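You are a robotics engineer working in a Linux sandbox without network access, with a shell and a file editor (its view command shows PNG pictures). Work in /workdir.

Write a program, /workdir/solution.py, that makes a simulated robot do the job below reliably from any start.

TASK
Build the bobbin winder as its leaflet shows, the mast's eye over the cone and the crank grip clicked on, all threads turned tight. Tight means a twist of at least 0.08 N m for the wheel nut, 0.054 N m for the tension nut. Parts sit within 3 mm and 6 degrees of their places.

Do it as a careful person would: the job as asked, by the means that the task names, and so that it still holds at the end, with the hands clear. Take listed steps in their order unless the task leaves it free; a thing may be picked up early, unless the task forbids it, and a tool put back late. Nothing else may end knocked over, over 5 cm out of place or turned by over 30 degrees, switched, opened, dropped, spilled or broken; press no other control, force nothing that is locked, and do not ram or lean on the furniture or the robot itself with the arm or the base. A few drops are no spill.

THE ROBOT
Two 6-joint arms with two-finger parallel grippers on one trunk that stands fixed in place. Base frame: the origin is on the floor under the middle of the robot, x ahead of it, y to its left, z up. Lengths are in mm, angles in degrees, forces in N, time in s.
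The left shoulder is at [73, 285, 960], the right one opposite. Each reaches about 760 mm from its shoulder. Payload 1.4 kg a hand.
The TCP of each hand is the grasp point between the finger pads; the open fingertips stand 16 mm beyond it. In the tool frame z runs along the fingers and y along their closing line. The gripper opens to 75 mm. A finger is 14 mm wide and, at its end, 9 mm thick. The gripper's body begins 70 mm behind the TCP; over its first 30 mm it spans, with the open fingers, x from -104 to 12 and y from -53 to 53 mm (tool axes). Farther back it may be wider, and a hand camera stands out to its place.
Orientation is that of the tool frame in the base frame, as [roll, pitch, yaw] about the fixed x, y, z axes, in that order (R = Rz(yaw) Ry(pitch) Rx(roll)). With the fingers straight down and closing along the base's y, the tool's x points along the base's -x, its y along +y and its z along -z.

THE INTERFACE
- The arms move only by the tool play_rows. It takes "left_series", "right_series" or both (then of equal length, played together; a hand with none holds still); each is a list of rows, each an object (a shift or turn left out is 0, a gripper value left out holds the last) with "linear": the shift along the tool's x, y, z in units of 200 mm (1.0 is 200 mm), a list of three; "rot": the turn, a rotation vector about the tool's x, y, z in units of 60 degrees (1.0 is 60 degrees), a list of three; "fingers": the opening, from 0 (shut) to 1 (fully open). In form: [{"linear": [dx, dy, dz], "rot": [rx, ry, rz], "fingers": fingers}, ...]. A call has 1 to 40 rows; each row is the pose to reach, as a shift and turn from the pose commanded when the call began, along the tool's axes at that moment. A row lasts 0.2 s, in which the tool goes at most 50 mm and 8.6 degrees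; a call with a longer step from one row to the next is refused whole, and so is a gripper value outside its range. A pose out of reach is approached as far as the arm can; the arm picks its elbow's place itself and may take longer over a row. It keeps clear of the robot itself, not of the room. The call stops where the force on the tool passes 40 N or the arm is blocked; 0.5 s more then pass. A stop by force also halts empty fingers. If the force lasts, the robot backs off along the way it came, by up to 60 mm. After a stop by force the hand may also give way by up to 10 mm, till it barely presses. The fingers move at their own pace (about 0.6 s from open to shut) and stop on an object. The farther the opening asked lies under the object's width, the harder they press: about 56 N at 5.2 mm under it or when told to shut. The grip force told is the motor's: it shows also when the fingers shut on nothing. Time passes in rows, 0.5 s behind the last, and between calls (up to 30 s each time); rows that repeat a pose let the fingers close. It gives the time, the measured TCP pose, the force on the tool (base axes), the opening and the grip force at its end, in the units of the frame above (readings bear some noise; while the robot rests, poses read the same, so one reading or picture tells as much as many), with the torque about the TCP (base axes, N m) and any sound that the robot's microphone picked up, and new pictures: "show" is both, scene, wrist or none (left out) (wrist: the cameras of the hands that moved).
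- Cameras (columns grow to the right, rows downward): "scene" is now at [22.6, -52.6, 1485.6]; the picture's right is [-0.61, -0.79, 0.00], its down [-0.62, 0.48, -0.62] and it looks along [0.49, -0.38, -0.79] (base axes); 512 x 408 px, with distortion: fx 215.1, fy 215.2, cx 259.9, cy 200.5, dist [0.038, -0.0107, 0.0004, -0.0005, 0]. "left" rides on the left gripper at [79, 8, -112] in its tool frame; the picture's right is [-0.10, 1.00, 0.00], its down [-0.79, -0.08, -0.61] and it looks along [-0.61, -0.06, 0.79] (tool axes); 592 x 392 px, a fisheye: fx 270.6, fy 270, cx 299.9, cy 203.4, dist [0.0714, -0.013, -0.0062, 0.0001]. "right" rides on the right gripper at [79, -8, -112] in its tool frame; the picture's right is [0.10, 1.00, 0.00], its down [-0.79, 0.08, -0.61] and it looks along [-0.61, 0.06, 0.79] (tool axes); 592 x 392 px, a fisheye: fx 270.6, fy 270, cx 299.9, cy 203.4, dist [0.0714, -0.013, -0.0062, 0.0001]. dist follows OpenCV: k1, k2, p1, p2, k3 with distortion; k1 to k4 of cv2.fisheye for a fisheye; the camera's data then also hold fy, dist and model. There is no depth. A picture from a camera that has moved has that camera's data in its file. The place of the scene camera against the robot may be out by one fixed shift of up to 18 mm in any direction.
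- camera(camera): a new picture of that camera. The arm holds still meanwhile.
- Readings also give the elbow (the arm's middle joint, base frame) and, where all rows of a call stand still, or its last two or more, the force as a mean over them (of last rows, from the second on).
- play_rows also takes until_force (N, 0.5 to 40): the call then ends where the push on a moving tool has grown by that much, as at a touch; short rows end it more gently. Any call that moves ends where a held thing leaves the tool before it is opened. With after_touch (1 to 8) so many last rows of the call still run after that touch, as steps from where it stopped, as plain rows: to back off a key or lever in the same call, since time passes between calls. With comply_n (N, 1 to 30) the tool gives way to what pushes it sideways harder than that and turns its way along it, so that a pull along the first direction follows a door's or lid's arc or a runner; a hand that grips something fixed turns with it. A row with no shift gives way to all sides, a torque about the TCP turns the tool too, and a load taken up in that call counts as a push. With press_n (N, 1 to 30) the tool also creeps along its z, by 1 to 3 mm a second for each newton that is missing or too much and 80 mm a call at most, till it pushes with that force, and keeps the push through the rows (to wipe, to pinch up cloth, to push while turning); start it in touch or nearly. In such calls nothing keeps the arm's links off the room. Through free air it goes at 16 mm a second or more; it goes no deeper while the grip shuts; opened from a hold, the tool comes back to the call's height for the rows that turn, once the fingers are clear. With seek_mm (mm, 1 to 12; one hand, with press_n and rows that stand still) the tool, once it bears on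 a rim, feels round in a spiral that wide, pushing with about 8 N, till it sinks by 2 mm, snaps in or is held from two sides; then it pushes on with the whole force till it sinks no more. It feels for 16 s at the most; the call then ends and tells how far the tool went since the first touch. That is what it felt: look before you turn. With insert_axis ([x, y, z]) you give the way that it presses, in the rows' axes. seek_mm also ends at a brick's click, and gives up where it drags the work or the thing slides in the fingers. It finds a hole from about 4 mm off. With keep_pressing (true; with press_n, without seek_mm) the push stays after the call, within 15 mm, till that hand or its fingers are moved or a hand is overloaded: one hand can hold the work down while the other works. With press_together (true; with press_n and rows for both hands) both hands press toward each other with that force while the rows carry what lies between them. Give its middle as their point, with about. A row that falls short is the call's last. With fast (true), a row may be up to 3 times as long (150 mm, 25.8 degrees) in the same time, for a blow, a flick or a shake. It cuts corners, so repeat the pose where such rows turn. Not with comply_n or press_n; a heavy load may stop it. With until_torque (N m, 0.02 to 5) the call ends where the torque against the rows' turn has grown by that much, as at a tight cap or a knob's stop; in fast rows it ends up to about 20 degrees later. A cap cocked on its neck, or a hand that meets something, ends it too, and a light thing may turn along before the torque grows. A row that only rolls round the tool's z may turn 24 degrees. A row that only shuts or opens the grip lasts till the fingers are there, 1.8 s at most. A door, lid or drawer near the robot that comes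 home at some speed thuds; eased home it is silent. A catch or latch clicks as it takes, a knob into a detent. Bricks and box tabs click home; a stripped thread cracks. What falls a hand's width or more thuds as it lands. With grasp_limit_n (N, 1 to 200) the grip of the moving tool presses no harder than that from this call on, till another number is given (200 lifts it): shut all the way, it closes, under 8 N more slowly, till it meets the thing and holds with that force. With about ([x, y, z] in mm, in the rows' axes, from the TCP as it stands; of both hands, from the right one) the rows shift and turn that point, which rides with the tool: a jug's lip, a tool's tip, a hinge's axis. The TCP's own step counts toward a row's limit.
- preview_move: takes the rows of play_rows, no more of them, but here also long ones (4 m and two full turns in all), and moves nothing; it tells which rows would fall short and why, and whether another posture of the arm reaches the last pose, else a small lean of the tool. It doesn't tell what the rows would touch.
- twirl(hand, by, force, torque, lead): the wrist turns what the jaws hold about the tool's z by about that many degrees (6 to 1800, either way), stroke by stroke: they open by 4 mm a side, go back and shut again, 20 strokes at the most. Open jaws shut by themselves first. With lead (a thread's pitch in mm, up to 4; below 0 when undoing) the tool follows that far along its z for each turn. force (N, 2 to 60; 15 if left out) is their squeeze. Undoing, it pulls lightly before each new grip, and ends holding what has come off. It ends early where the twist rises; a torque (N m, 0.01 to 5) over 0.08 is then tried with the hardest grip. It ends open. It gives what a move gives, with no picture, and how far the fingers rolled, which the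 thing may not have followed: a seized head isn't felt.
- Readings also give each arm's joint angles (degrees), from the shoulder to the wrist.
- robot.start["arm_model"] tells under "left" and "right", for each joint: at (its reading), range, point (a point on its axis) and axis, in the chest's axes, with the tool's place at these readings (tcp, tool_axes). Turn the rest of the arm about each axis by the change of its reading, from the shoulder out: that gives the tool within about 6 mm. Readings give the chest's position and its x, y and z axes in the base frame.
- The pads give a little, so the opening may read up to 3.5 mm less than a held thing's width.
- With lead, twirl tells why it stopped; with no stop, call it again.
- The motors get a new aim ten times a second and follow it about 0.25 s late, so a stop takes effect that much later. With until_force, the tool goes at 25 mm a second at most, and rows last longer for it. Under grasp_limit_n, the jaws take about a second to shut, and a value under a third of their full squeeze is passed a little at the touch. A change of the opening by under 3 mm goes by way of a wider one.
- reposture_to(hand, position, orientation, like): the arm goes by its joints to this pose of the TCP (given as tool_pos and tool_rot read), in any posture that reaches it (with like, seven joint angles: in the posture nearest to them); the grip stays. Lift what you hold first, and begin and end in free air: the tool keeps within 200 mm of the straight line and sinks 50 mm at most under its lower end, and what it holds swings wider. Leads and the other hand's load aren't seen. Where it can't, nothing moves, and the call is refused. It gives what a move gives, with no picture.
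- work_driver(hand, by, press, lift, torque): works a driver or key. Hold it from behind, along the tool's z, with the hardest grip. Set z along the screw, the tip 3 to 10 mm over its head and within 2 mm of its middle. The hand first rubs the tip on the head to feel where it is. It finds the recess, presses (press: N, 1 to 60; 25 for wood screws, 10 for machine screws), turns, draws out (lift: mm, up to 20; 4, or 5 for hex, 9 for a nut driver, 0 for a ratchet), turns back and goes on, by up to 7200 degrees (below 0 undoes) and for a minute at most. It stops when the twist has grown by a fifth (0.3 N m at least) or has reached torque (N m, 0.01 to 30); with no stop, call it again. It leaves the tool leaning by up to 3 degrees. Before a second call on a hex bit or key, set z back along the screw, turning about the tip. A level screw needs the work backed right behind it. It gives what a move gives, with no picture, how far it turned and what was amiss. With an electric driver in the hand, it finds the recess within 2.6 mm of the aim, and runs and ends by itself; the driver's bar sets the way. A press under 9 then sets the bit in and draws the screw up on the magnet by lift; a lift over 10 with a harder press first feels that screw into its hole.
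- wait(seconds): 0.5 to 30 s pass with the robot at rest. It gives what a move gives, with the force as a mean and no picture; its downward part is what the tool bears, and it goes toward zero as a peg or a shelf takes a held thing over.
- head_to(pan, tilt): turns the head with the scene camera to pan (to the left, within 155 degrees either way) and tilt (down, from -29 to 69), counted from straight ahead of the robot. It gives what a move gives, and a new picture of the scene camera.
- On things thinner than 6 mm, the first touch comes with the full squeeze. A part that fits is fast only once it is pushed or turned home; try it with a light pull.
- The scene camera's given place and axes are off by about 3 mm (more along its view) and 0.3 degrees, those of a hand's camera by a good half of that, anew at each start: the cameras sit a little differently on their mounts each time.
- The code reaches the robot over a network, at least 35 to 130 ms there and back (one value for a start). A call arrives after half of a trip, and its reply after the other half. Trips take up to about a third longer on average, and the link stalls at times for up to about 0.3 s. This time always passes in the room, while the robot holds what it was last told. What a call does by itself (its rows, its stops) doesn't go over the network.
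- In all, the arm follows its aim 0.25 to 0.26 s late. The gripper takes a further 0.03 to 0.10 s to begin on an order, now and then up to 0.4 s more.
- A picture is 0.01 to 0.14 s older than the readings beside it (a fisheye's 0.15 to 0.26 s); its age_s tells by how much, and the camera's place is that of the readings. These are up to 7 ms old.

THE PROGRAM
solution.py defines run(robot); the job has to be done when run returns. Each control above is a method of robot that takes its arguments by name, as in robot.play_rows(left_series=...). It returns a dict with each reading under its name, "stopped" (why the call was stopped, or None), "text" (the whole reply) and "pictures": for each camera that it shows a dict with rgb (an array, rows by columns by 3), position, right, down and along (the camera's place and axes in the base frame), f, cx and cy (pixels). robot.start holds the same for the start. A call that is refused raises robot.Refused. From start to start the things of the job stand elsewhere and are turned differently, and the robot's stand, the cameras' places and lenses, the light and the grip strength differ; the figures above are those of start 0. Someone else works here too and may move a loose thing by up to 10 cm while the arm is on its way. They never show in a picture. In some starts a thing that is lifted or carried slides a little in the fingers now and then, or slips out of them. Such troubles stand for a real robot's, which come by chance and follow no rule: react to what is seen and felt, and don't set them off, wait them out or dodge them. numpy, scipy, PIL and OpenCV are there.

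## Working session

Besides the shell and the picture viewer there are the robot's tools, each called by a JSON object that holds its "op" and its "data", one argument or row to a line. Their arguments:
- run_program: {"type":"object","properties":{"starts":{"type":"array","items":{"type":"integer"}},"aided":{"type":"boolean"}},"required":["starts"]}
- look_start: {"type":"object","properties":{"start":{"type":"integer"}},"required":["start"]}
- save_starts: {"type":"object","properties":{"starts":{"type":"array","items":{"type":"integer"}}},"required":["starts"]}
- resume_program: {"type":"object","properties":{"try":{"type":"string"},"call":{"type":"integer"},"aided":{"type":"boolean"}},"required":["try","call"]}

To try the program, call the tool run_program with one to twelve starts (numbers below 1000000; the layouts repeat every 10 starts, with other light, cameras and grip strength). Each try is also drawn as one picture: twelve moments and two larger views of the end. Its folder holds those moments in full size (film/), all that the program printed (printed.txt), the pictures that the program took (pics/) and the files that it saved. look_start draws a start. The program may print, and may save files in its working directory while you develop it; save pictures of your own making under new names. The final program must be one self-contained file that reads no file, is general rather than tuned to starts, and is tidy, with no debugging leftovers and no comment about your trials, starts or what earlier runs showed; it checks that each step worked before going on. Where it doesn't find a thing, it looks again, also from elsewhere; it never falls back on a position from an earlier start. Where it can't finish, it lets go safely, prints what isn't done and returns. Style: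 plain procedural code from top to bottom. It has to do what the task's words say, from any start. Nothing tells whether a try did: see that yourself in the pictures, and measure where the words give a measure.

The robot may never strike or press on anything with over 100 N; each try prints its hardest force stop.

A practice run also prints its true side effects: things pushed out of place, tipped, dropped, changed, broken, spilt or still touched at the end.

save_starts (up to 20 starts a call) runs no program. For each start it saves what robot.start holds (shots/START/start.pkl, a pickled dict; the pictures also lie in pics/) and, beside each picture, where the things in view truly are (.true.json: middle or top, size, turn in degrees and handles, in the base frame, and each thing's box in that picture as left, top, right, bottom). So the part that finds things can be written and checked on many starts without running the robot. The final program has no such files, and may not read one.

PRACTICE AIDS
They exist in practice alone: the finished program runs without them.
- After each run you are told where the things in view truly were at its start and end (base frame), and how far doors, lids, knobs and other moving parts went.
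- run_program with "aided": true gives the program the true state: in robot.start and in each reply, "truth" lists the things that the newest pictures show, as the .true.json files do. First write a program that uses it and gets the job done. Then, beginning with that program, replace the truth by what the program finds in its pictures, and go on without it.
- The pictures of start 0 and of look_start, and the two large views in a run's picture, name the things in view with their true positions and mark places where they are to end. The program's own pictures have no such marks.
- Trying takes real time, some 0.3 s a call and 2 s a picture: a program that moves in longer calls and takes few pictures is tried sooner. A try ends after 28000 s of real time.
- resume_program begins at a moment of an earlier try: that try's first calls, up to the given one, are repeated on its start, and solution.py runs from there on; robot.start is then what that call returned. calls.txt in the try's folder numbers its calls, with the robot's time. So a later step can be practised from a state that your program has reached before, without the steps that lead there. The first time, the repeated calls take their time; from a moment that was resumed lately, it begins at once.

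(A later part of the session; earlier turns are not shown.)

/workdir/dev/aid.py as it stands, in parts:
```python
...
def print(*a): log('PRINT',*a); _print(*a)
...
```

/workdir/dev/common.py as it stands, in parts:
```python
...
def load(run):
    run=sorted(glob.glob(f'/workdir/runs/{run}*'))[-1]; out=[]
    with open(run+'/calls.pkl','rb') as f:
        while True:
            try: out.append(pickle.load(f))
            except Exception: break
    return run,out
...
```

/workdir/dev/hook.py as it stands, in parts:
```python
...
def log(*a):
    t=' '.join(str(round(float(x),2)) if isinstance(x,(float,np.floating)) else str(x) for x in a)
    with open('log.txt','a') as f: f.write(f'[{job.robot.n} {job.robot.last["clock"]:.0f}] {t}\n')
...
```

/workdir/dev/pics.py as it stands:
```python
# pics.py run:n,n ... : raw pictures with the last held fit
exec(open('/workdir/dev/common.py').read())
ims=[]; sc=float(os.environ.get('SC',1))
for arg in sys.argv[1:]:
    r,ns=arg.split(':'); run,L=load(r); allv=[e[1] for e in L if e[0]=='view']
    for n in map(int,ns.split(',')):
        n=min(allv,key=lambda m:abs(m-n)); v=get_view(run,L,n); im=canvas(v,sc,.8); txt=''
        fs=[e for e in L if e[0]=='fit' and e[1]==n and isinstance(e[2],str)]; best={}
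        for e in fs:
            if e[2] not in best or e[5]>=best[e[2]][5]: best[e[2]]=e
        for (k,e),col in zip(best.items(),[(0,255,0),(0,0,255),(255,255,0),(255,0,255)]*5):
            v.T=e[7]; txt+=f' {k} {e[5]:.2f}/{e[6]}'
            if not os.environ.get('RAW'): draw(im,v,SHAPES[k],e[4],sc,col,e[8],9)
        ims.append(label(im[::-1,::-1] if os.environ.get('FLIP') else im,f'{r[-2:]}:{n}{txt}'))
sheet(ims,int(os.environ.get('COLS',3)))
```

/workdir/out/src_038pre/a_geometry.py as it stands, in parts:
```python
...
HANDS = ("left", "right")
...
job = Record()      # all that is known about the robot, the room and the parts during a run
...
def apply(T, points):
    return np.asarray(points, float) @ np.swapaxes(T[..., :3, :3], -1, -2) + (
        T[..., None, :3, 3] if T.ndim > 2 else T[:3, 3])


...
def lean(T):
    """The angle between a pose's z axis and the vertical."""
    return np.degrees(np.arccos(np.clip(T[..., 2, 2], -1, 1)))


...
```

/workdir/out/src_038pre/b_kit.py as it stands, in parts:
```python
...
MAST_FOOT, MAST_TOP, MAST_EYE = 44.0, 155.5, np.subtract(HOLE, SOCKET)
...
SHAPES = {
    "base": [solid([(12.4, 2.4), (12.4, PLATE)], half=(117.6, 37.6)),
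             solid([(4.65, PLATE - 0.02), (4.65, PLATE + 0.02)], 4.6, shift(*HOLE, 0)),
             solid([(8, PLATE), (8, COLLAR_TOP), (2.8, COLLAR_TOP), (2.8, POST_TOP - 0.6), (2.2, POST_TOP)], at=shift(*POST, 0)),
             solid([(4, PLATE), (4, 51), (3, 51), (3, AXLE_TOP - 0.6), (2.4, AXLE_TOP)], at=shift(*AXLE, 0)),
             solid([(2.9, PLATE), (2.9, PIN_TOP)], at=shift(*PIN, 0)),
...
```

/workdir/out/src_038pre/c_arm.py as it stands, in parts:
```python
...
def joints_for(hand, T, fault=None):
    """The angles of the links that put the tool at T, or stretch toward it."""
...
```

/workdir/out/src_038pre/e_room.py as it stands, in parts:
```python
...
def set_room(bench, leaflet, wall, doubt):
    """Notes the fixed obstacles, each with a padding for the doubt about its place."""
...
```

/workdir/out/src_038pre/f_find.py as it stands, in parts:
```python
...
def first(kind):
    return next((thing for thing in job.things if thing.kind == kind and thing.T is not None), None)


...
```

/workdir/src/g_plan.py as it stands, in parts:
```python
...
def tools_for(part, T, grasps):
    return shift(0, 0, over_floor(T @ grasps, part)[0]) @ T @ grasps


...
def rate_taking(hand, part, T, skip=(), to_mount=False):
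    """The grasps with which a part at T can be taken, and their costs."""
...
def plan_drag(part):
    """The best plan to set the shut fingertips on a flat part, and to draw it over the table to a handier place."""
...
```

```bash
cd /workdir; cat dev/t14.py; python - <<'E'
exec(open('/workdir/dev/common.py').read())
for r,name,lo,hi in (('038_start171','plastic bobbin',300,714),('038_start175','rubber tyre',300,372)):
    run,L=load(r); last=None
    for e in L:
        if e[0]=='call' and lo<=e[1]<=hi:
            for t in e[4].get('truth',[]):
                if t['name']==name:
                    c=(tuple(t['centre']),t['tilt'])
                    if c!=last: print(r,e[1],e[4].get('clock'),c)
                    last=c
run,L=load('038_start175')
for e in L:
    if e[0]=='call' and 341<=e[1]<=362: print(e[1],e[2],e[4].get('clock'),e[4].get('right_tool_pos'),e[4].get('right_wrist_force'),e[4].get('right_grip_width'),list(e[4]['pictures']))
E
RAW=1 SC=0.9 COLS=3 python dev/pics.py 038_start175:338,341,345,353,357,360
```

```text
exec(open('/workdir/dev/common.py').read())
run,L=load(sys.argv[1]); name=sys.argv[2]; last=None
for e in L:
    if e[0]=='call':
        for t in e[4].get('truth',[]):
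            if t['name']==name:
                k=(tuple(np.round(t['centre'])),round(t['tilt']),round(t['yaw']))
                if last is None or norm(np.subtract(k[0],last[0]))>3.5 or abs(k[1]-last[1])>5: print(e[1],[float(x) for x in k[0]],k[1],k[2],t['size']); last=k
038_start171 300 None ((206.0, 208.0, 746.0), 0)
038_start171 370 826.9 ((128.0, 267.0, 746.0), 0)
038_start175 300 695.0 ((686.0, -59.0, 744.0), 0)
038_start175 347 806.6 ((686.0, -59.0, 745.0), 0)
038_start175 348 811.4 ((616.0, -57.0, 749.0), 19)
038_start175 349 812.8 ((615.0, -57.0, 749.0), 19)
038_start175 350 814.6 ((581.0, -60.0, 782.0), 19)
038_start175 352 821.2 ((214.0, -301.0, 995.0), 38)
038_start175 362 843.9 ((282.0, -423.0, 14.0), 90)
341 camera None None None None ['left']
342 reposture_to 789.8 [211.8, -304.1, 1008.1] [0.2, -1.0, 0.1] 75.2 []
343 play_rows 794.9 [211.7, -304.2, 1008.0] [0.2, 0.2, -0.1] 75.2 []
344 reposture_to 795.7 [211.7, -304.2, 1008.1] [-0.1, 0.2, 0.5] 75.2 []
345 play_rows 801.8 [659.0, -68.3, 780.5] [-1.7, 0.3, 0.8] 0.2 []
346 camera None None None None ['right']
347 play_rows 806.6 [692.3, -63.2, 742.2] [0.7, 0.0, 3.8] 0.2 []
348 play_rows 811.4 [616.9, -62.2, 744.5] [2.7, 0.2, 4.1] 0.2 []
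349 play_rows 812.8 [617.3, -63.0, 745.0] [0.4, 0.4, 0.1] 0.2 []
350 play_rows 814.6 [583.2, -65.6, 778.6] [1.5, 1.1, -0.2] 0.2 []
351 reposture_to 815.9 [583.3, -66.1, 778.3] [-0.4, -0.2, -0.6] 0.2 []
352 play_rows 821.2 [211.5, -305.0, 1008.3] [0.7, 0.4, 0.4] 0.2 []
353 reposture_to 822.1 [211.5, -304.8, 1008.3] [0.4, 0.0, 0.2] 0.2 []
354 play_rows 827.8 [211.4, -304.8, 1008.2] [0.7, -0.6, -0.4] 0.2 []
355 camera None None None None ['left']
356 reposture_to 829.0 [211.4, -304.8, 1008.2] [0.4, -0.1, 0.9] 0.2 []
357 play_rows 831.3 [211.4, -304.8, 1008.2] [0.3, -0.7, 0.4] 0.2 []
358 camera None None None None ['left']
359 reposture_to 832.6 [211.3, -304.8, 1008.2] [0.0, -0.4, -0.8] 0.2 []
360 play_rows 838.1 [211.2, -304.8, 1008.1] [0.2, 0.0, -0.2] 0.2 []
361 reposture_to 839.0 [211.3, -304.9, 1008.2] [-0.3, 0.3, 0.7] 0.2 []
362 play_rows 843.9 [563.0, -86.9, 851.5] [-0.4, 0.2, -0.1] 75.1 []
```

View /workdir/out/a.png

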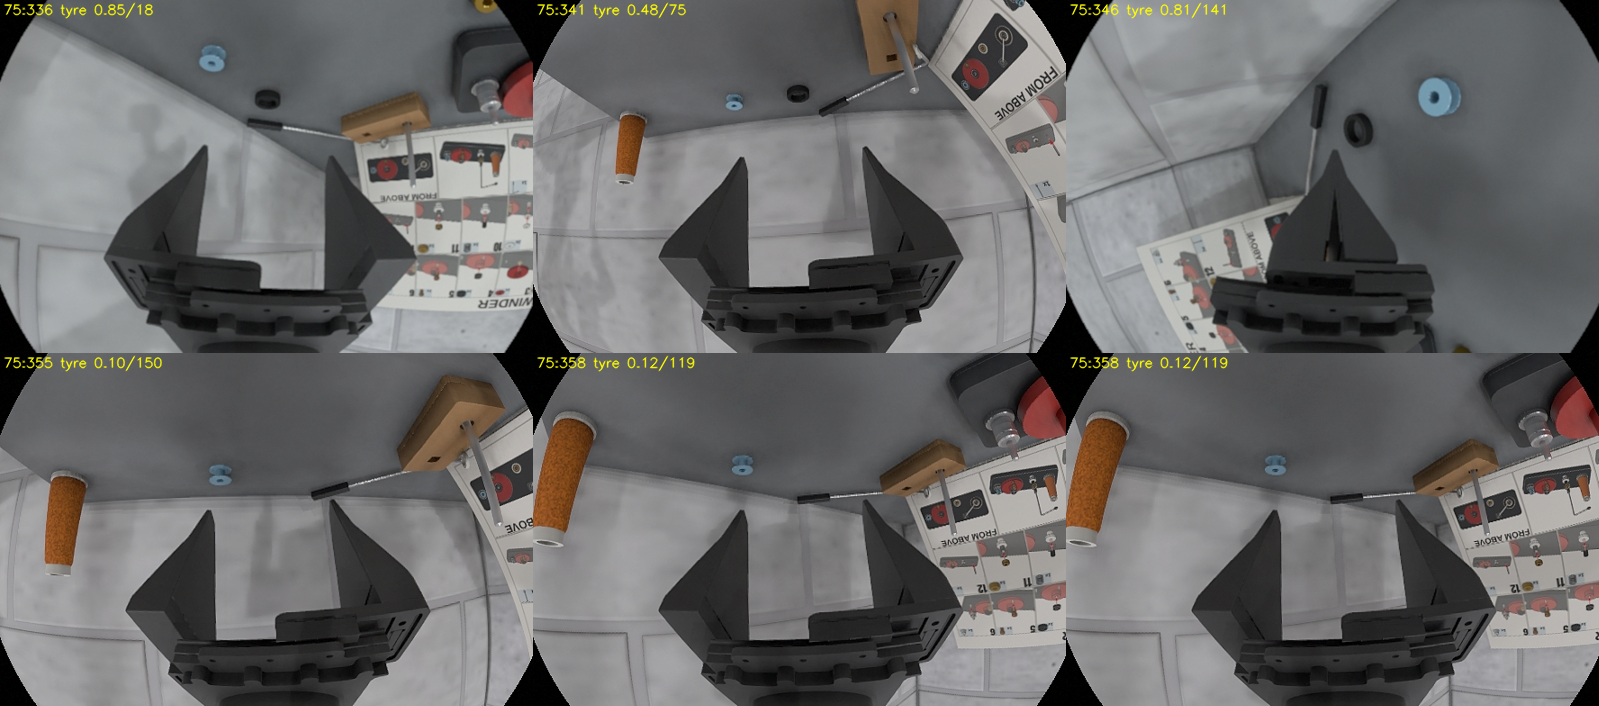

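```bash
cd /workdir; grep -h "DRAG" runs/03*/log.txt | awk '{print $4}' | sort | uniq -c; grep -A3 "DRAG tyre" runs/0[23]*/log.txt | cut -c1-170 | head -30; sed -n '/STEP mast 0/,/STEP mast 4/p' runs/038_start175/log.txt | cut -c1-200; grep -E "mast" runs/038_start175/log.txt | head -20 | cut -c1-170; python dev/t14.py 038_start175 "thread mast";  echo; sed -n '/STEP rod 0/,/STEP mast 3/p' runs/038_start199/log.txt | grep -vE "near|touch|in\?|push|rub" | cut -c1-200; python dev/t14.py 038_start199 "thread mast"
```

```text
      1 bobbin
     24 mast
      8 seat
      3 tyre
runs/029_start105/log.txt:[90 209] DRAG tyre right 2.8 [-80.   0.   0.] lean 50.0 [26.48 76.65 46.11  7.06 -2.94 57.09] [696.93 -38.04 739.8 ]
runs/029_start105/log.txt-[91 210]   takeover moved [-0.   0.4 -0.5  0.6  0.1  0. ] 1.5
runs/029_start105/log.txt-[100 230]   see tyre insp 0.1 0.04 [-8.4 -6.  -1.2]
runs/029_start105/log.txt-[101 231]   takeover moved [ 0.1  0.9 -1.1  1.3 -0.2  0. ] 1.3
--
runs/029_start106/log.txt:[103 258] DRAG tyre right 1642.16 [-75.18  27.36   0.  ] lean 55.0 [ 58.26  71.45  57.    13.35  45.21 -18.61] [250.01 263.18 739.98]
runs/029_start106/log.txt-[106 266]   see tension nut insp 0.71 0.72 [ 1.7 -0.9  0.1]
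runs/029_start106/log.txt-[106 266] DRAG tension nut right 0.01 [-80.   0.   0.] lean 0.0 [35.94 59.71 64.82 55.78  1.45  0.08] [413.91 -42.57 739.98]
runs/029_start106/log.txt-[118 292]   see tension nut insp 0.1 0.0 [  8.1 -10.    0.2]
--
runs/031_start125/log.txt:[268 627]  DRAG tyre right 2 [-80.   0.   0.] lean 55 from [703. -37. 740.]
runs/031_start125/log.txt-[269 630]   takeover moved [ 0.   0.3 -0.4  0.3 -0.1 -0. ] 2.9
runs/031_start125/log.txt-[277 652]   TEXT None ['heard: thud']
runs/031_start125/log.txt-[280 659]   see tyre insp 0.12 0.01 [5.3 0.8 1.1]
--
runs/035_start155/log.txt:[313 636]  DRAG tyre right 1 [-80.   0.   0.] lean 55 from [702. -36. 740.] spot [-0.  0.  9.]
runs/035_start155/log.txt-[325 667]   see tyre insp 0.74 0.69 [ 6.1 -9.1 -0.8]
runs/035_start155/log.txt-[325 667]  detour tyre 7
runs/035_start155/log.txt-[325 667]  pick tyre right tilt 40 at [-5.  2. 19.]
--
runs/038_start175/log.txt:[341 786]  DRAG tyre right 2 [-80.   0.   0.] lean 55 from [701. -38. 740.] spot [ 0. -0.  9.]
runs/038_start175/log.txt-[358 831]  FIND AGAIN tyre
runs/038_start175/log.txt-[362 844]   TEXT None ['heard: thud']
runs/038_start175/log.txt-[371 862]  find tyre True 3 [ 401.6 -522.3 -730.5   90. ]
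[809 1768] STEP mast 0
[809 1768]  turning [ 0. 37. 29. 37.]
[818 1786]  inspect mast True [-4.7  0.6  4.  92. ]
[818 1786]  detour mast 182
[818 1786]  pick mast left tilt 43 at [-63. -49. 157.]
[819 1795]   takeover moved [-0.  -0.2  0.4 -0.5 -0.   0.1] 8.7
[821 1798]   see mast pick 0.54 0.73 [1.  2.4 0.9]
[825 1807]   see mast pick 0.45 0.87 [ 0.8 -0.5 -1.2]
[829 1816] PRINT Trying the mast again: the fingers missed the mast
[835 1824] STEP mast 1
[839 1830]   takeover moved [ 0.1 -0.3  0.5 -0.3 -0.  -0. ] 1.0
[842 1832]   takeover moved [-0.1 -0.1  0.4 -0.2 -0.  -0. ] 1.1
[844 1835]  inspect mast True [-4.  -1.8  3.2 92. ]
[844 1835]  DRAG mast left 98 [-61.  51.   0.] lean 40 from [747. -53. 744.] spot [-54. -39. 155.]
[858 1877]   takeover moved [ 0.1  0.3 -0.7  0.5  0.1  0.1] 1.1
[864 1901]   takeover moved [ 0.   0.3 -0.7  0.5  0.1 -0. ] 1.2
[869 1907]  inspect mast True [-4.5 -1.8  2.6 92. ]
[869 1907]  detour mast 999
[869 1907] PRINT Trying the mast again: no hand can bring the mast to its place
[873 1928]   takeover moved [ 0.  -0.2  0.4 -0.2  0.  -0.1] 1.0
[875 1931] STEP mast 2
[876 1933]   takeover moved [-0.1  0.2 -0.4  0.3  0.1  0.1] 2.2
[884 1942]  inspect mast True [-2.8 -0.5  1.2 92. ]
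[884 1942]  detour mast 999
[884 1942] PRINT Trying the mast again: no hand can bring the mast to its place
[890 1966] STEP mast 3
[897 1976]   takeover moved [ 0.1  0.1 -0.5  0.5 -0.1 -0.1] 1.1
[899 1979]  inspect mast True [-5.2 -2.8  2.5 92. ]
[899 1979]  detour mast 999
[899 1979]  DRAG mast left 162 [-61.  51.   0.] lean 40 from [749. -55. 744.] spot [-55. -39. 155.]
[924 2053]  inspect mast True [ 0.1  0.3 -1.3 92. ]
[924 2053]  detour mast 999
[924 2053] PRINT Trying the mast again: no hand can bring the mast to its place
[930 2077] STEP mast 4
[68 127]  find mast True 9 [-4.2 -3.   4.1 92. ]
[809 1768] STEP mast 0
[818 1786]  inspect mast True [-4.7  0.6  4.  92. ]
[818 1786]  detour mast 182
[818 1786]  pick mast left tilt 43 at [-63. -49. 157.]
[821 1798]   see mast pick 0.54 0.73 [1.  2.4 0.9]
[825 1807]   see mast pick 0.45 0.87 [ 0.8 -0.5 -1.2]
[829 1816] PRINT Trying the mast again: the fingers missed the mast
[835 1824] STEP mast 1
[844 1835]  inspect mast True [-4.  -1.8  3.2 92. ]
[844 1835]  DRAG mast left 98 [-61.  51.   0.] lean 40 from [747. -53. 744.] spot [-54. -39. 155.]
[869 1907]  inspect mast True [-4.5 -1.8  2.6 92. ]
[869 1907]  detour mast 999
[869 1907] PRINT Trying the mast again: no hand can bring the mast to its place
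[875 1931] STEP mast 2
[884 1942]  inspect mast True [-2.8 -0.5  1.2 92. ]
[884 1942]  detour mast 999
[884 1942] PRINT Trying the mast again: no hand can bring the mast to its place
[890 1966] STEP mast 3
[899 1979]  inspect mast True [-5.2 -2.8  2.5 92. ]
0 [716.0, 6.0, 759.0] 92 -5 [66.0, 49.0, 158.0]
827 [712.0, 7.0, 748.0] 92 -10 [66.0, 49.0, 158.0]
903 [714.0, 4.0, 748.0] 92 -9 [66.0, 49.0, 158.0]
1008 [700.0, 12.0, 748.0] 92 -17 [66.0, 49.0, 158.0]

[598 1237] STEP rod 0
[602 1243]   takeover moved [ 0.1  0.3 -0.6  0.4  0.   0. ] 1.2
[610 1252]  inspect mast True [ 1.5 -0.1 -1.9 90. ]
[610 1252]  detour mast 192
[610 1252]  pick mast left tilt -40 at [-43. -35. 161.]
[613 1266]   see mast pick 0.71 0.85 [-1.3 -1.2 -1.2]
[617 1274]   see mast pick 0.33 0.74 [ 0.6  0.  -0.7]
[620 1280]   TEXT stopped in row 2 (left hand): the held thing left the tool; the commanded pose is now the measured one ['heard: thud', 'stopped in row 2 (left hand): the held thing left the tool; th
[620 1280] PRINT Trying the rod again: the fingers missed the mast
[626 1291] STEP rod 1
[630 1296]   takeover moved [ 0.1  0.3 -0.5  0.3 -0.1 -0. ] 0.9
[632 1299]  FIND AGAIN rod
[635 1302]  find rod True 1 [157.3 178.5   0.9  12. ]
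[635 1302]  detour rod 999
[635 1302] PRINT Trying the rod again: no hand can bring the rod to its place
[639 1313]   takeover moved [-0.   0.1 -0.5  0.2  0.1  0. ] 1.0
[641 1316] STEP rod 2
[641 1316]  FIND AGAIN rod
[664 1379]  find rod True 7 [ 4.8  5.8 -0.4 12. ]
[689 1425]   takeover moved [ 0.1  0.2 -0.8  0.5 -0.1 -0. ] 0.9
[691 1427]  inspect mast True [ 0.2 -4.4 -4.4 92. ]
[691 1427]  detour mast 999
[691 1427]  pick rod left tilt 50 at [ 5.  3. 52.]
[696 1443]   see rod pick 0.78 0.62 [ 0.1 -0.4 -0.5]
[700 1452]   see rod pick 0.8 0.71 [0.4 0.3 0.1]
[706 1462]  picked w 4.3 sc 0.73 slip [ 0.   0.1 -0.  -0.7 -0.7  1.4] err [ 5.   5.7 -1.  10. ]
[706 1462]  work yaw -0.0 stroke 0.0 tilt 40
[715 1477]   lowered True
[722 1485]  seated True 2 seen [-0.  -0.1 -0.4] true [-1.2 -0.7 -0.5  0. ]
[722 1485] RESULT rod True cpu 221
[722 1485] CHECKPOINT rod
[722 1485] STEP seat 0
[725 1490]  pick seat left tilt 40 at [-1.  6. 27.]
[728 1493]   see seat pick 0.72 0.15 [-0.2 -0.7  1.4]
[730 1497]   see seat pick 0.38 0.11 [-0.2  0.4  0.4]
[733 1500]  picked w 19.4 sc 0.59 slip [ 1.3  0.4  0.  -0.1  0.8 -0.7] err [-0.  -0.5 -0.4  0. ]
[733 1500]  work yaw -60.0 stroke 0.0 tilt 41
[736 1504]    rod top [ 0.2 -0.5 -0.4] true [-1.2 -0.7 -0.5  0. ]
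[748 1524]   lowered True
[752 1528]  seated True 1 seen [ 0.1 -0.6  0.4] true [-0.5 -1.4  0.   0. ]
[752 1528] RESULT seat True cpu 226
[752 1528] CHECKPOINT seat
[752 1528] STEP cone 0
[755 1535]  pick cone left tilt 45 at [ 0.  6. 78.]
[758 1538]   see cone pick 0.8 0.71 [0.9 0.5 0.8]
[761 1544]   see cone pick 0.75 0.76 [0.7 2.3 0.8]
[764 1547]  picked w 29.8 sc 0.72 slip [ 0.2 -0.6 -0.   1.1  0.8  0.7] err [-0.5 -0.4 -1.3  1. ]
[764 1547]  work yaw -60.0 stroke 0.0 tilt 45
[785 1569]   cone lowered True
[792 1577]  seated True 2 seen [-0.3 -0.5  0.2] true [ 0.2 -0.7  0.5  0. ]
[792 1577] RESULT cone True cpu 237
[792 1577] CHECKPOINT cone
[792 1577] STEP mast 0
[792 1577]  turning [ 0. 35. 78. 34.]
[801 1592]  inspect mast True [ 0.4 -1.  -1.6 92. ]
[801 1592]  detour mast 999
[801 1592] PRINT Trying the mast again: no hand can bring the mast to its place
[807 1604] STEP mast 1
[816 1614]  inspect mast True [-1.  -1.7 -5.6 92. ]
[816 1614]  detour mast 999
[816 1614] PRINT Trying the mast again: no hand can bring the mast to its place
[822 1637] STEP mast 2
[832 1663]   takeover moved [-0.  -0.1  0.4 -0.1 -0.   0.1] 15.1
[849 1693]  inspect mast True [ 1.   0.4 -0.8 92. ]
[849 1693]  detour mast 999
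[849 1693] PRINT Trying the mast again: no hand can bring the mast to its place
[855 1704] STEP mast 3
0 [734.0, -23.0, 765.0] 90 39 [66.0, 49.0, 158.0]
614 [740.0, -24.0, 764.0] 91 40 [66.0, 49.0, 158.0]
620 [819.0, -1.0, 749.0] 76 66 [66.0, 49.0, 158.0]
621 [817.0, -5.0, 748.0] 92 95 [66.0, 49.0, 158.0]
1028 [821.0, -4.0, 748.0] 92 95 [66.0, 49.0, 158.0]
```

```bash
cd /workdir; RAW=1 SC=0.85 COLS=3 python dev/pics.py 038_start175:812,818,821,825,844,852 038_start199:605,610,613,617,626,801 && echo ok; for r in runs/03[135]_start1[2-5]5 runs/03[1357]_start1[2-7]9; do echo == $r; grep -E "pick mast|DRAG mast|detour mast|PRINT.*mast|STEP mast|laid mast" $r/log.txt | cut -c1-150; done
```

```text
ok
== runs/031_start125
[718 1632] STEP mast 0
[729 1662]  detour mast 162
[729 1662]  pick mast left tilt 56 at [-64. -47. 157.]
[749 1714]  laid mast [449. -99. 746.] err [-10.4  -9.  -14.3  92. ]
[763 1746]  detour mast 27
[763 1746]  pick mast right tilt 25 at [-15. -20. 156.]
[784 1819]  laid mast [ 551. -154.  746.] err [-0.7 -0.6  0.9 92. ]
[793 1834]  pick mast right tilt -22 at [ 4. -7. 82.]
== runs/033_start125
[169 375] STEP mast 0
[180 407]  detour mast 89
[180 407]  pick mast left tilt 47 at [-64. -48. 156.]
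[200 463]  laid mast [378. -29. 746.] err [ -9.5   2.9 -14.3  92. ]
[209 477]  detour mast 40
[209 477]  pick mast left tilt 17 at [ 4. -7. 76.]
[227 547]  laid mast [404. -19. 746.] err [-0.5 -1.5  0.9 92. ]
[238 570]  pick mast right tilt -22 at [ 4. -7. 82.]
== runs/035_start155
[970 2130] STEP mast 0
[981 2154]  detour mast 130
[981 2154]  pick mast left tilt 56 at [-64. -46. 156.]
[999 2195]  laid mast [ 436. -137.  746.] err [ -7.1  -3.  -14.3  92. ]
[1008 2211]  pick mast left tilt -24 at [ 1. -8. 82.]
== runs/031_start129
[557 1182]  detour mast 142
[557 1182]  pick mast left tilt -42 at [-42. -35. 161.]
[566 1204] PRINT Trying the rod again: the fingers missed the mast
[587 1233]  detour mast 93
[587 1233]  pick mast right tilt 57 at [-64. -44. 156.]
[599 1269] PRINT Trying the rod again: the fingers missed the mast
[790 1657] STEP mast 0
[799 1673]  detour mast 158
[799 1673]  pick mast right tilt 59 at [-64. -45. 155.]
[819 1736]  laid mast [519. -94. 746.] err [ -4.3  -0.  -14.3  92. ]
[828 1750]  detour mast 58
[828 1750]  pick mast right tilt -24 at [ 5. -7. 82.]
[857 1852] PRINT Trying the mast again: the mast has left the hand
[865 1867] STEP mast 1
[876 1892] STEP mast 2
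[876 1892]  pick mast left tilt 48 at [ 7.  0. 86.]
== runs/033_start129
[79 163]  detour mast 166
[79 163]  pick mast left tilt -40 at [-43. -35. 161.]
[99 213]  laid mast [ 579. -217.  746.] err [  2.1   8.8 -14.3  92. ]
[249 478] STEP mast 0
[260 508]  detour mast 87
[260 508]  pick mast right tilt 33 at [-19. -20. 156.]
[279 574]  laid mast [505. -80. 746.] err [ -3.1 -12.    0.9  92. ]
[288 588]  detour mast 67
[288 588]  pick mast right tilt -24 at [ 6. -6. 82.]
[332 716] STEP mast 1
[332 716]  pick mast left tilt 48 at [ 7.  0. 86.]
== runs/035_start159
[568 1168]  detour mast 167
[568 1168]  pick mast left tilt -39 at [-43. -35. 161.]
[587 1209]  laid mast [ 595. -230.  746.] err [ -2.8   3.5 -14.3  92. ]
[745 1496] STEP mast 0
[756 1522]  detour mast 75
[756 1522]  pick mast right tilt 30 at [-19. -20. 155.]
[775 1573]  laid mast [586.  -4. 746.] err [-9.8 -4.5  0.9 92. ]
[786 1596]  detour mast 67
[786 1596]  pick mast left tilt -31 at [ 4. -7. 84.]
[826 1698] STEP mast 1
[826 1698]  pick mast left tilt 60 at [ 7. -4. 84.]
== runs/037_start179
[564 1140]  detour mast 999
[811 1712] STEP mast 0
[820 1727]  detour mast 156
[820 1727]  pick mast right tilt 64 at [-66. -44. 155.]
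[833 1764] PRINT Trying the mast again: no free way for the right arm
[838 1776] STEP mast 1
[838 1776] PRINT Trying the mast again: the mast can't be brought to its place in this grasp
[851 1804]  laid mast [540.  -7. 746.] err [ 10.3  -2.6 -14.6  92. ]
[856 1817] STEP mast 2
[865 1833]  detour mast 28
[865 1833]  pick mast right tilt 12 at [-6.  7. 80.]
[885 1896]  laid mast [ 514. -200.  746.] err [-1.1 -1.3  0.7 92. ]
[894 1910]  pick mast right tilt -21 at [-5.  7. 82.]
```

View /workdir/out/a.png

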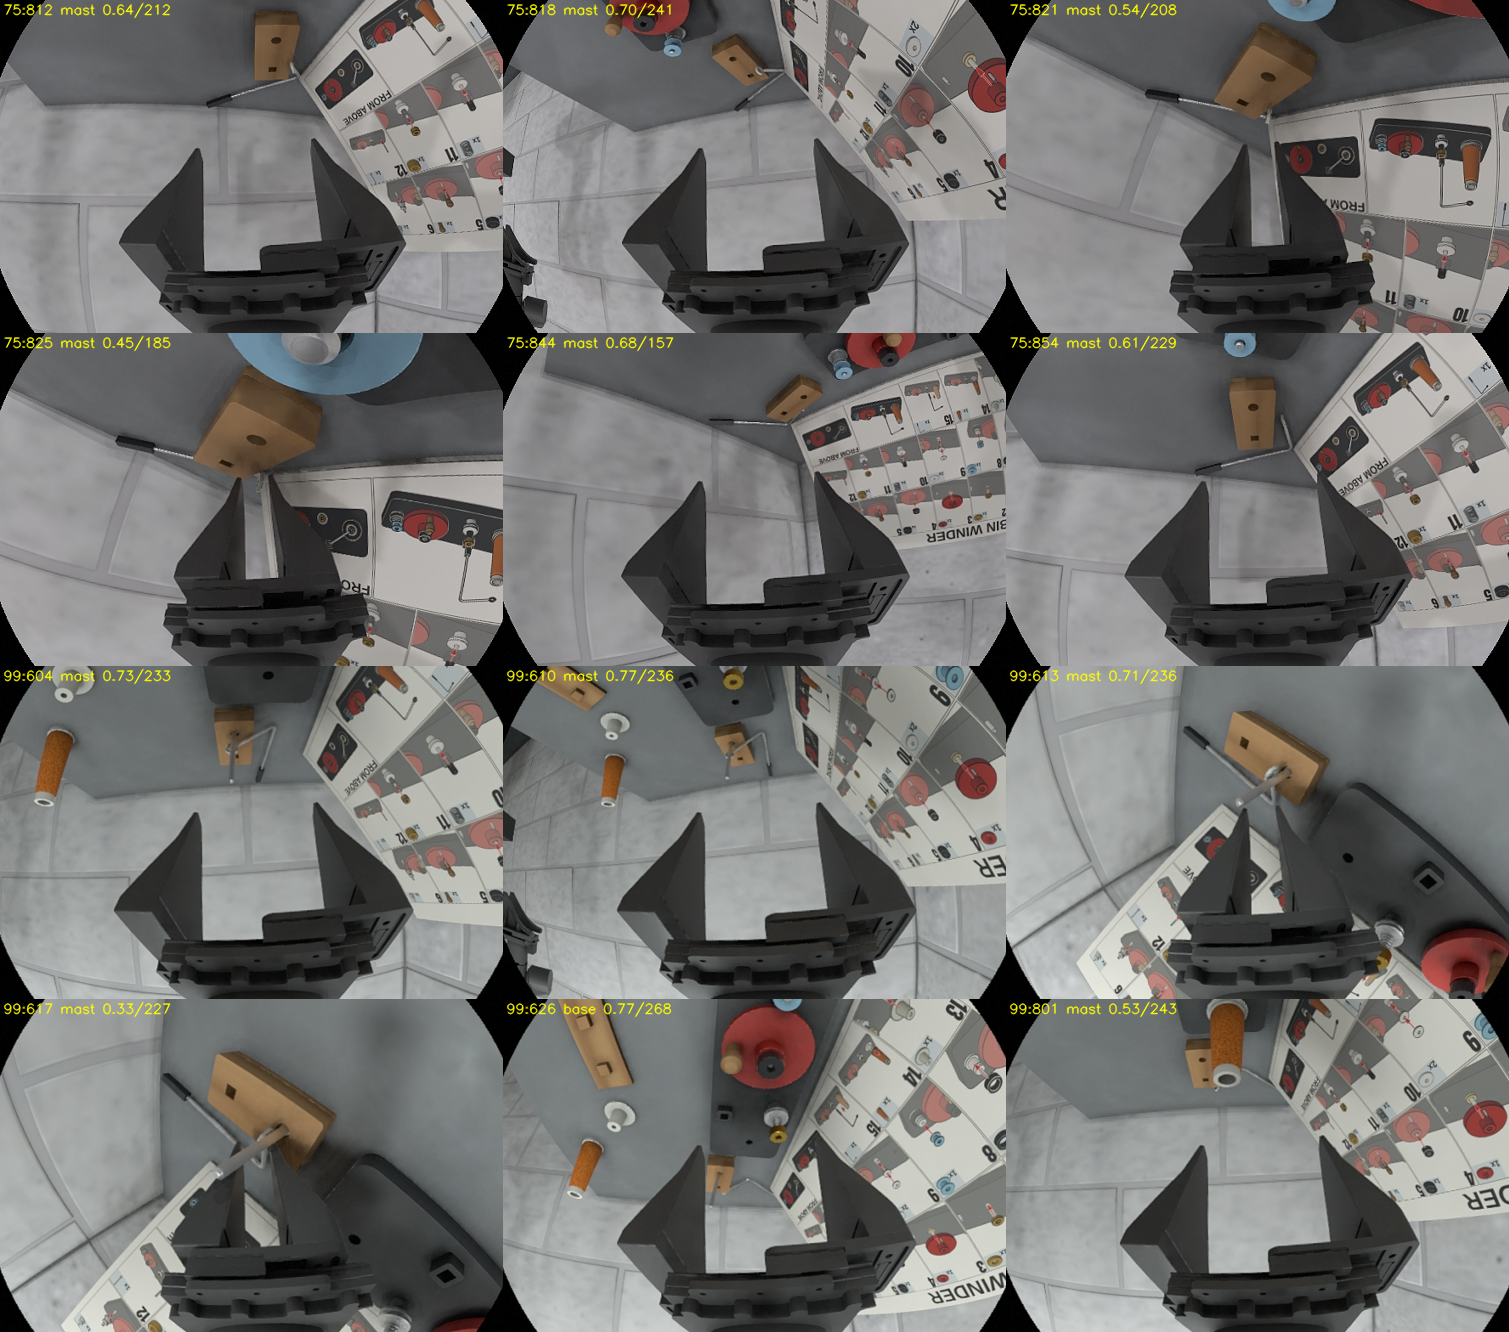

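```bash
cd /workdir; cat dev/x_mast.py; cat > dev/t27.py <<'E'
exec(open('/workdir/dev/common.py').read())
import re
def ck(run,tag):
    txt=open(run+'/log.txt').read(); n=re.findall(r'\[(\d+) \d+\] CHECKPOINT '+tag+'\n',txt)[-1]
    st,truth=pickle.load(open(f'{run}/ckpt_{n}.pkl','rb')); vars(job).update(st)
    for t in job.things: t.shape=SHAPES[t.kind]
def show(tag,mast,skip=()):
    out=[]
    for hand in HANDS:
        g,c=rate_taking(hand,mast,mast.T,skip)
        if len(c):
            T=tools_for(mast,mast.T,g[0]); out.append(f'{hand} {c[0]:.0f} at {g[0][:3,3].round(0)} lean {180-lean(T):.0f} q {joints_for(hand,T).round(0)}')
    p=plan_drag(mast)
    print('  ',tag,' | '.join(out),'| drag',round(min(p.cost,9999)),p.hand,apply(inv(mast.T),p.spot).round(0),p.way.round(0))
if __name__=='__main__':
  for r in sys.argv[1:]:
    run=sorted(glob.glob(f'/workdir/runs/{r}*'))[-1]; print(r)
    for tag in ('survey','tension nut','rod','cone'):
        try: ck(run,tag)
        except IndexError: continue
        job.attempt=0; set_room(job.bench,job.leaflet,job.wall,7.0); mast=first('mast')
        if tag=='survey': print('  foot',mast.T[:3,3].round(0),'bend',apply(mast.T,(0,0,MAST_TOP)).round(0),'eye',apply(mast.T,(*MAST_EYE,MAST_TOP)).round(0),'block',first('block').T[:3,3].round(0),'rod',first('rod').T[:3,3].round(0))
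        show(tag,mast)
        if tag=='survey': show(' no rod',mast,[first('rod')])
E
python dev/t27.py 038_start175 035_start155 038_start199 037_start179 035_start159
```

```text
def main(robot):
    wake(robot); get_ready()
    for st in STEPS[11:]: do_step(st)
038_start175
  foot [758. -52. 743.] bend [767. 103. 739.] eye [705. 107. 764.] block [680.  95. 740.] rod [658. 106. 746.]
   survey  | drag 8533 left [-55. -39. 155.] [61. 51.  0.]
    no rod  | drag 8533 left [-55. -39. 155.] [61. 51.  0.]
   tension nut  | drag 41 left [-55. -39. 155.] [-61.  51.   0.]
   rod  | drag 26 left [-55. -39. 155.] [-61.  51.   0.]
   cone  | drag 26 left [-55. -39. 155.] [-61.  51.   0.]
035_start155
  foot [756. -55. 746.] bend [765. 100. 741.] eye [702. 104. 765.] block [683.  91. 740.] rod [661. 103. 746.]
   survey  | drag 7473 left [-55. -39. 155.] [40. 69.  0.]
    no rod  | drag 7473 left [-55. -39. 155.] [40. 69.  0.]
   tension nut  | drag 1482 left [-55. -39. 155.] [40. 69.  0.]
   rod left 192 at [-64. -47. 157.] lean 57 q [-15.  66.  68. -11.   2.  36.] | drag 494 left [-55. -39. 155.] [40. 69.  0.]
   cone left 200 at [-64. -47. 157.] lean 57 q [-15.  66.  68. -11.   2.  36.] | drag 494 left [-55. -39. 155.] [40. 69.  0.]
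038_start199
  foot [812. -57. 747.] bend [707.  58. 753.] eye [668.  20. 791.] block [692.  12. 740.] rod [675.  29. 746.]
   survey  | drag 3339 left [-55. -39. 156.] [61. 51.  0.]
    no rod  | drag 3339 left [-55. -39. 156.] [61. 51.  0.]
   tension nut left 89 at [-61. -48. 161.] lean 39 q [-30.  72.  44.  25.   4. -76.] | right 38 at [-66. -44. 155.] lean 65 q [ 24.  68.  66. -16.  21.  28.] | drag 32 left [-55. -39. 156.] [61. 51.  0.]
   rod  | drag 9999 left [ 2. -4. 36.] [40. 69.  0.]
   cone  | drag 9999 left [ 2. -4. 36.] [40. 69.  0.]
037_start179
  foot [816. -58. 745.] bend [718.  62. 744.] eye [676.  28. 783.] block [691.  12. 740.] rod [674.  31. 746.]
   survey  | drag 3709 left [-55. -39. 155.] [61. 51.  0.]
    no rod  | drag 3709 left [-55. -39. 155.] [61. 51.  0.]
   tension nut left 192 at [-43. -35. 161.] lean 39 q [-17.  78.  38.  26.  -8.  91.] | right 216 at [-66. -44. 151.] lean 71 q [ 19.  77.  54. -12.  51.  77.] | drag 167 left [-55. -39. 155.] [61. 51.  0.]
   rod left 63 at [-42. -35. 161.] lean 42 q [-23.  75.  44.  22. -14. -85.] | right 28 at [-47. -32. 155.] lean 60 q [27. 78. 44. -1. 12. 25.] | drag 28 left [-55. -39. 155.] [40. 69.  0.]
   cone left 75 at [-60. -47. 161.] lean 42 q [-25.  71.  50.  20. -13. -83.] | right 17 at [-65. -44. 156.] lean 60 q [25. 72. 55. -6. 12.  6.] | drag 872 left [-55. -39. 155.] [40. 69.  0.]
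035_start159
  foot [817. -60. 747.] bend [718.  60. 746.] eye [674.  24. 780.] block [692.  14. 740.] rod [675.  31. 746.]
   survey  | drag 3421 left [-55. -39. 155.] [40. 69.  0.]
    no rod  | drag 3421 left [-55. -39. 155.] [40. 69.  0.]
   tension nut left 113 at [-19. -18. 161.] lean 41 q [-17.  84.  32.  24.  -5.  88.] | right 191 at [-65. -46. 159.] lean 54 q [  28.   69.   67.   -8.  -14. -105.] | drag 51 left [-55. -39. 155.] [40. 69.  0.]
   rod left 9 at [-21. -18. 156.] lean 42 q [-36.  73.  47.  21.  13.  42.] | right 5 at [-20. -19. 155.] lean 30 q [ 26.  67.  55.  33. -14. -28.] | drag 1 right [ 0. -4. 36.] [-14.  79.   0.]
   cone left 8 at [-21. -17. 156.] lean 45 q [-38.  74.  47.  18.  20.  34.] | right 4 at [-20. -19. 155.] lean 30 q [ 26.  67.  55.  33. -14. -28.] | drag 0 right [ 0. -4. 36.] [-80.   0.   0.]
```

```bash
cd /workdir; sed -n 1,110p src/e_room.py
```

```text
# ------------------------------------------------------------------ the room

LEAFLET_WIDTH, LEAFLET_LEAN = 416.0, 20.0
LEAFLET = [solid([(0.1, 0), (0.1, 312)], at=turn("y", LEAFLET_LEAN) @ shift(1.5, 0, 0), half=(1.5, LEAFLET_WIDTH / 2))]
TRUNK = [(box((-250, -400, 800), (165, 400, 855)), 8.0)] + [
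    (solid([(55, -110), (55, 40)], at=shift(*shoulder(hand))), 8.0) for hand in HANDS]


def flat_map(view, frame, xs, ys):
    """The picture laid on a grid in the frame's xy plane, as log colours; NaN where it shows nothing."""
    x, y = np.meshgrid(xs, ys, indexing="ij")
    uv = pixels(view, apply(frame, np.stack([x, y, 0 * x], -1)))
    return np.where(shown(view, uv)[..., None], np.log(sample(view.rgb, uv).astype(np.float32) + 10), np.nan)


def band(grey, rows, columns):
    """For each cell, the mean over a rectangle that is given relative to it."""
    mean = cv2.blur(grey, (columns[1] - columns[0], rows[1] - rows[0]))
    return np.roll(mean, (-(rows[0] + rows[1]) // 2, -(columns[0] + columns[1]) // 2), (0, 1))


def best_place(view, centre, yaws, reach, rate, z=0.0):
    """The level pose round centre that rate likes best; rate gets a grey map with cells of 4 mm."""
    grid, best = np.arange(-reach - 300, reach + 300, 4.0), (-np.inf, None)
    for yaw in yaws:
        frame = shift(centre[0], centre[1], TABLE) @ turn("z", yaw)
        grey = flat_map(view, frame @ shift(0, 0, z), grid, grid).mean(2)
        scores = rate(np.nan_to_num(grey, nan=np.nanmedian(grey)).astype(np.float32))[75:-75, 75:-75]
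        i, j = np.unravel_index(np.argmax(scores), scores.shape)
        if scores[i, j] > best[0]:
            best = scores[i, j], frame @ shift(grid[i + 75], grid[j + 75], 0)
    return best


def rate_base(grey):
    """A dark, even plate of 260 x 100 mm with something lighter on all sides."""
    inside = np.maximum.reduce([band(grey, (a, a + 15), (-10, 10)) for a in (-30, -15, 0, 15)])
    sides = [band(grey, (a, a + 28), c) for a in (-28, 0) for c in ((-19, -15), (15, 19))]
    sides += [band(grey, r, (-10, 10)) for r in ((-39, -35), (35, 39))]
    steps = np.minimum(np.array(sides) - inside, 0.5)
    return steps.mean(0) + steps.min(0)


def rate_leaflet(grey):
    """The light foot of the leaflet, with the darker table before it."""
    steps = [band(grey, (0, 3), (c, c + 26)) - band(grey, (-3, 0), (c, c + 26)) for c in range(-52, 52, 26)]
    return np.minimum(steps, 0.7).mean(0)


def rises(views, frame, xs, ys, axis):
    """Along one axis of a grid, how much lighter all pictures together get over four cells."""
    greys = [np.moveaxis(flat_map(view, frame, xs, ys).mean(2), axis, 0) for view in views]
    return np.pad(sum(np.clip(np.nan_to_num(grey[4:] - grey[:-4]), -0.4, 0.4).sum(1) for grey in greys), 2)


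def settle_leaflet(views, leaflet):
    """Moves the leaflet to where its light foot and its two sides show."""
    xs, ys, half = np.arange(-40, 30, 1.0), np.arange(-340, 340, 2.0), int(LEAFLET_WIDTH / 4)
    frames = leaflet @ turn("z", np.arange(-3, 3.1, 0.5))
    foot = np.array([rises(views, frame, xs, np.arange(-180, 181, 5.0), 0) for frame in frames])
    i, j = np.unravel_index(np.argmax(foot), foot.shape)
    leaflet = frames[i] @ shift(xs[j], 0, 0)
    sides = rises(views, leaflet @ turn("y", LEAFLET_LEAN - 90), np.arange(10, 150, 4.0), ys, 1)
    return leaflet @ shift(0, ys[half:][np.argmax(sides[:-2 * half] - sides[2 * half:])], 0)


def find_tape(view):
    """The bench's frame: on the rightmost yellow tape, with x along it and away from the robot."""
    ys, found = np.arange(-700, 500, 3.0), []
    for yaw in np.arange(-85, 85, 1.0):
        r, g, b = np.moveaxis(flat_map(view, turn("z", yaw) @ shift(0, 0, TABLE), np.arange(200, 900, 8.0), ys), 2, 0)
        yellow = np.nan_to_num(g - b - abs(r - g))
        ridge = np.clip(yellow - np.maximum(np.roll(yellow, 5, 1), np.roll(yellow, -5, 1)), -0.02, 0.25).mean(0)
        found += [(score, yaw, y) for score, y in zip(np.convolve(ridge, [0.25, 0.5, 0.25], "same"), ys) if score > 0.02]
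    score, yaw, y = max(found, default=(0, 0, 0))
    score, yaw, y = max([f for f in found if f[0] > 0.6 * score and f[2] < y - 300] or [(score, yaw, y)])
    return score, turn("z", yaw) @ shift(0, y, TABLE)


def find_bench(view):
    """The poses of the bench (level with the leaflet's foot), the leaflet and the base, or None."""
    tape_score, bench = find_tape(view)
    yaw = heading(bench[:3, 0])
    leaflet_score, leaflet = max((best_place(view, apply(bench, (x, -250, 0)), yaw + np.arange(-7, 8), 100, rate_leaflet)
                                  for x in (550, 700, 850)), key=lambda found: found[0])
    leaflet = settle_leaflet([view], leaflet)
    bench = bench @ shift((inv(bench) @ leaflet)[0, 3], 0, 0)
    _, base = best_place(view, apply(bench, (-170, -220, 0)), range(0, 180, 5), 140, rate_base, 15)
    base_score, base = best_place(view, base[:3, 3], heading(base[:3, 0]) + np.arange(-4, 5), 16, rate_base, 15)
    return (bench, leaflet, base) if tape_score > 0.04 and leaflet_score > 0.3 and base_score > 0.25 else None


def find_wall(views, bench):
    """How far right of the tape the table meets the side wall."""
    ys, steps = np.arange(-650, -550, 2.0), 0
    for view in views:
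        grey = flat_map(view, bench, np.arange(-380, 120, 5.0), ys).mean(2)
        steps = steps + np.clip(np.nan_to_num(np.roll(grey, 3, 1) - np.roll(grey, -3, 1)), -0.3, 0.3).sum(0)
    return -ys[4:-4][np.argmax(np.convolve(steps, np.ones(5), "same")[4:-4])]


def set_room(bench, leaflet, wall, doubt):
    """Notes the fixed obstacles, each with a padding for the doubt about its place."""
    job.bench, job.leaflet, job.wall = bench, leaflet, wall
    other_leaflet = [solid([(0.1, 0), (0.1, 312)], at=turn("y", LEAFLET_LEAN) @ shift(1.5, 380, 0), half=(1.5, 300))]
    job.room = [(box((-400, -1200, 700), (1500, 1200, TABLE)), 0.0), *TRUNK,
                (placed([box((-1500, -wall - 200, -100), (900, -wall, 900))], bench)[0], doubt),
                (placed(LEAFLET, leaflet)[0], doubt - 5), (placed(other_leaflet, bench)[0], 22.0)]
```

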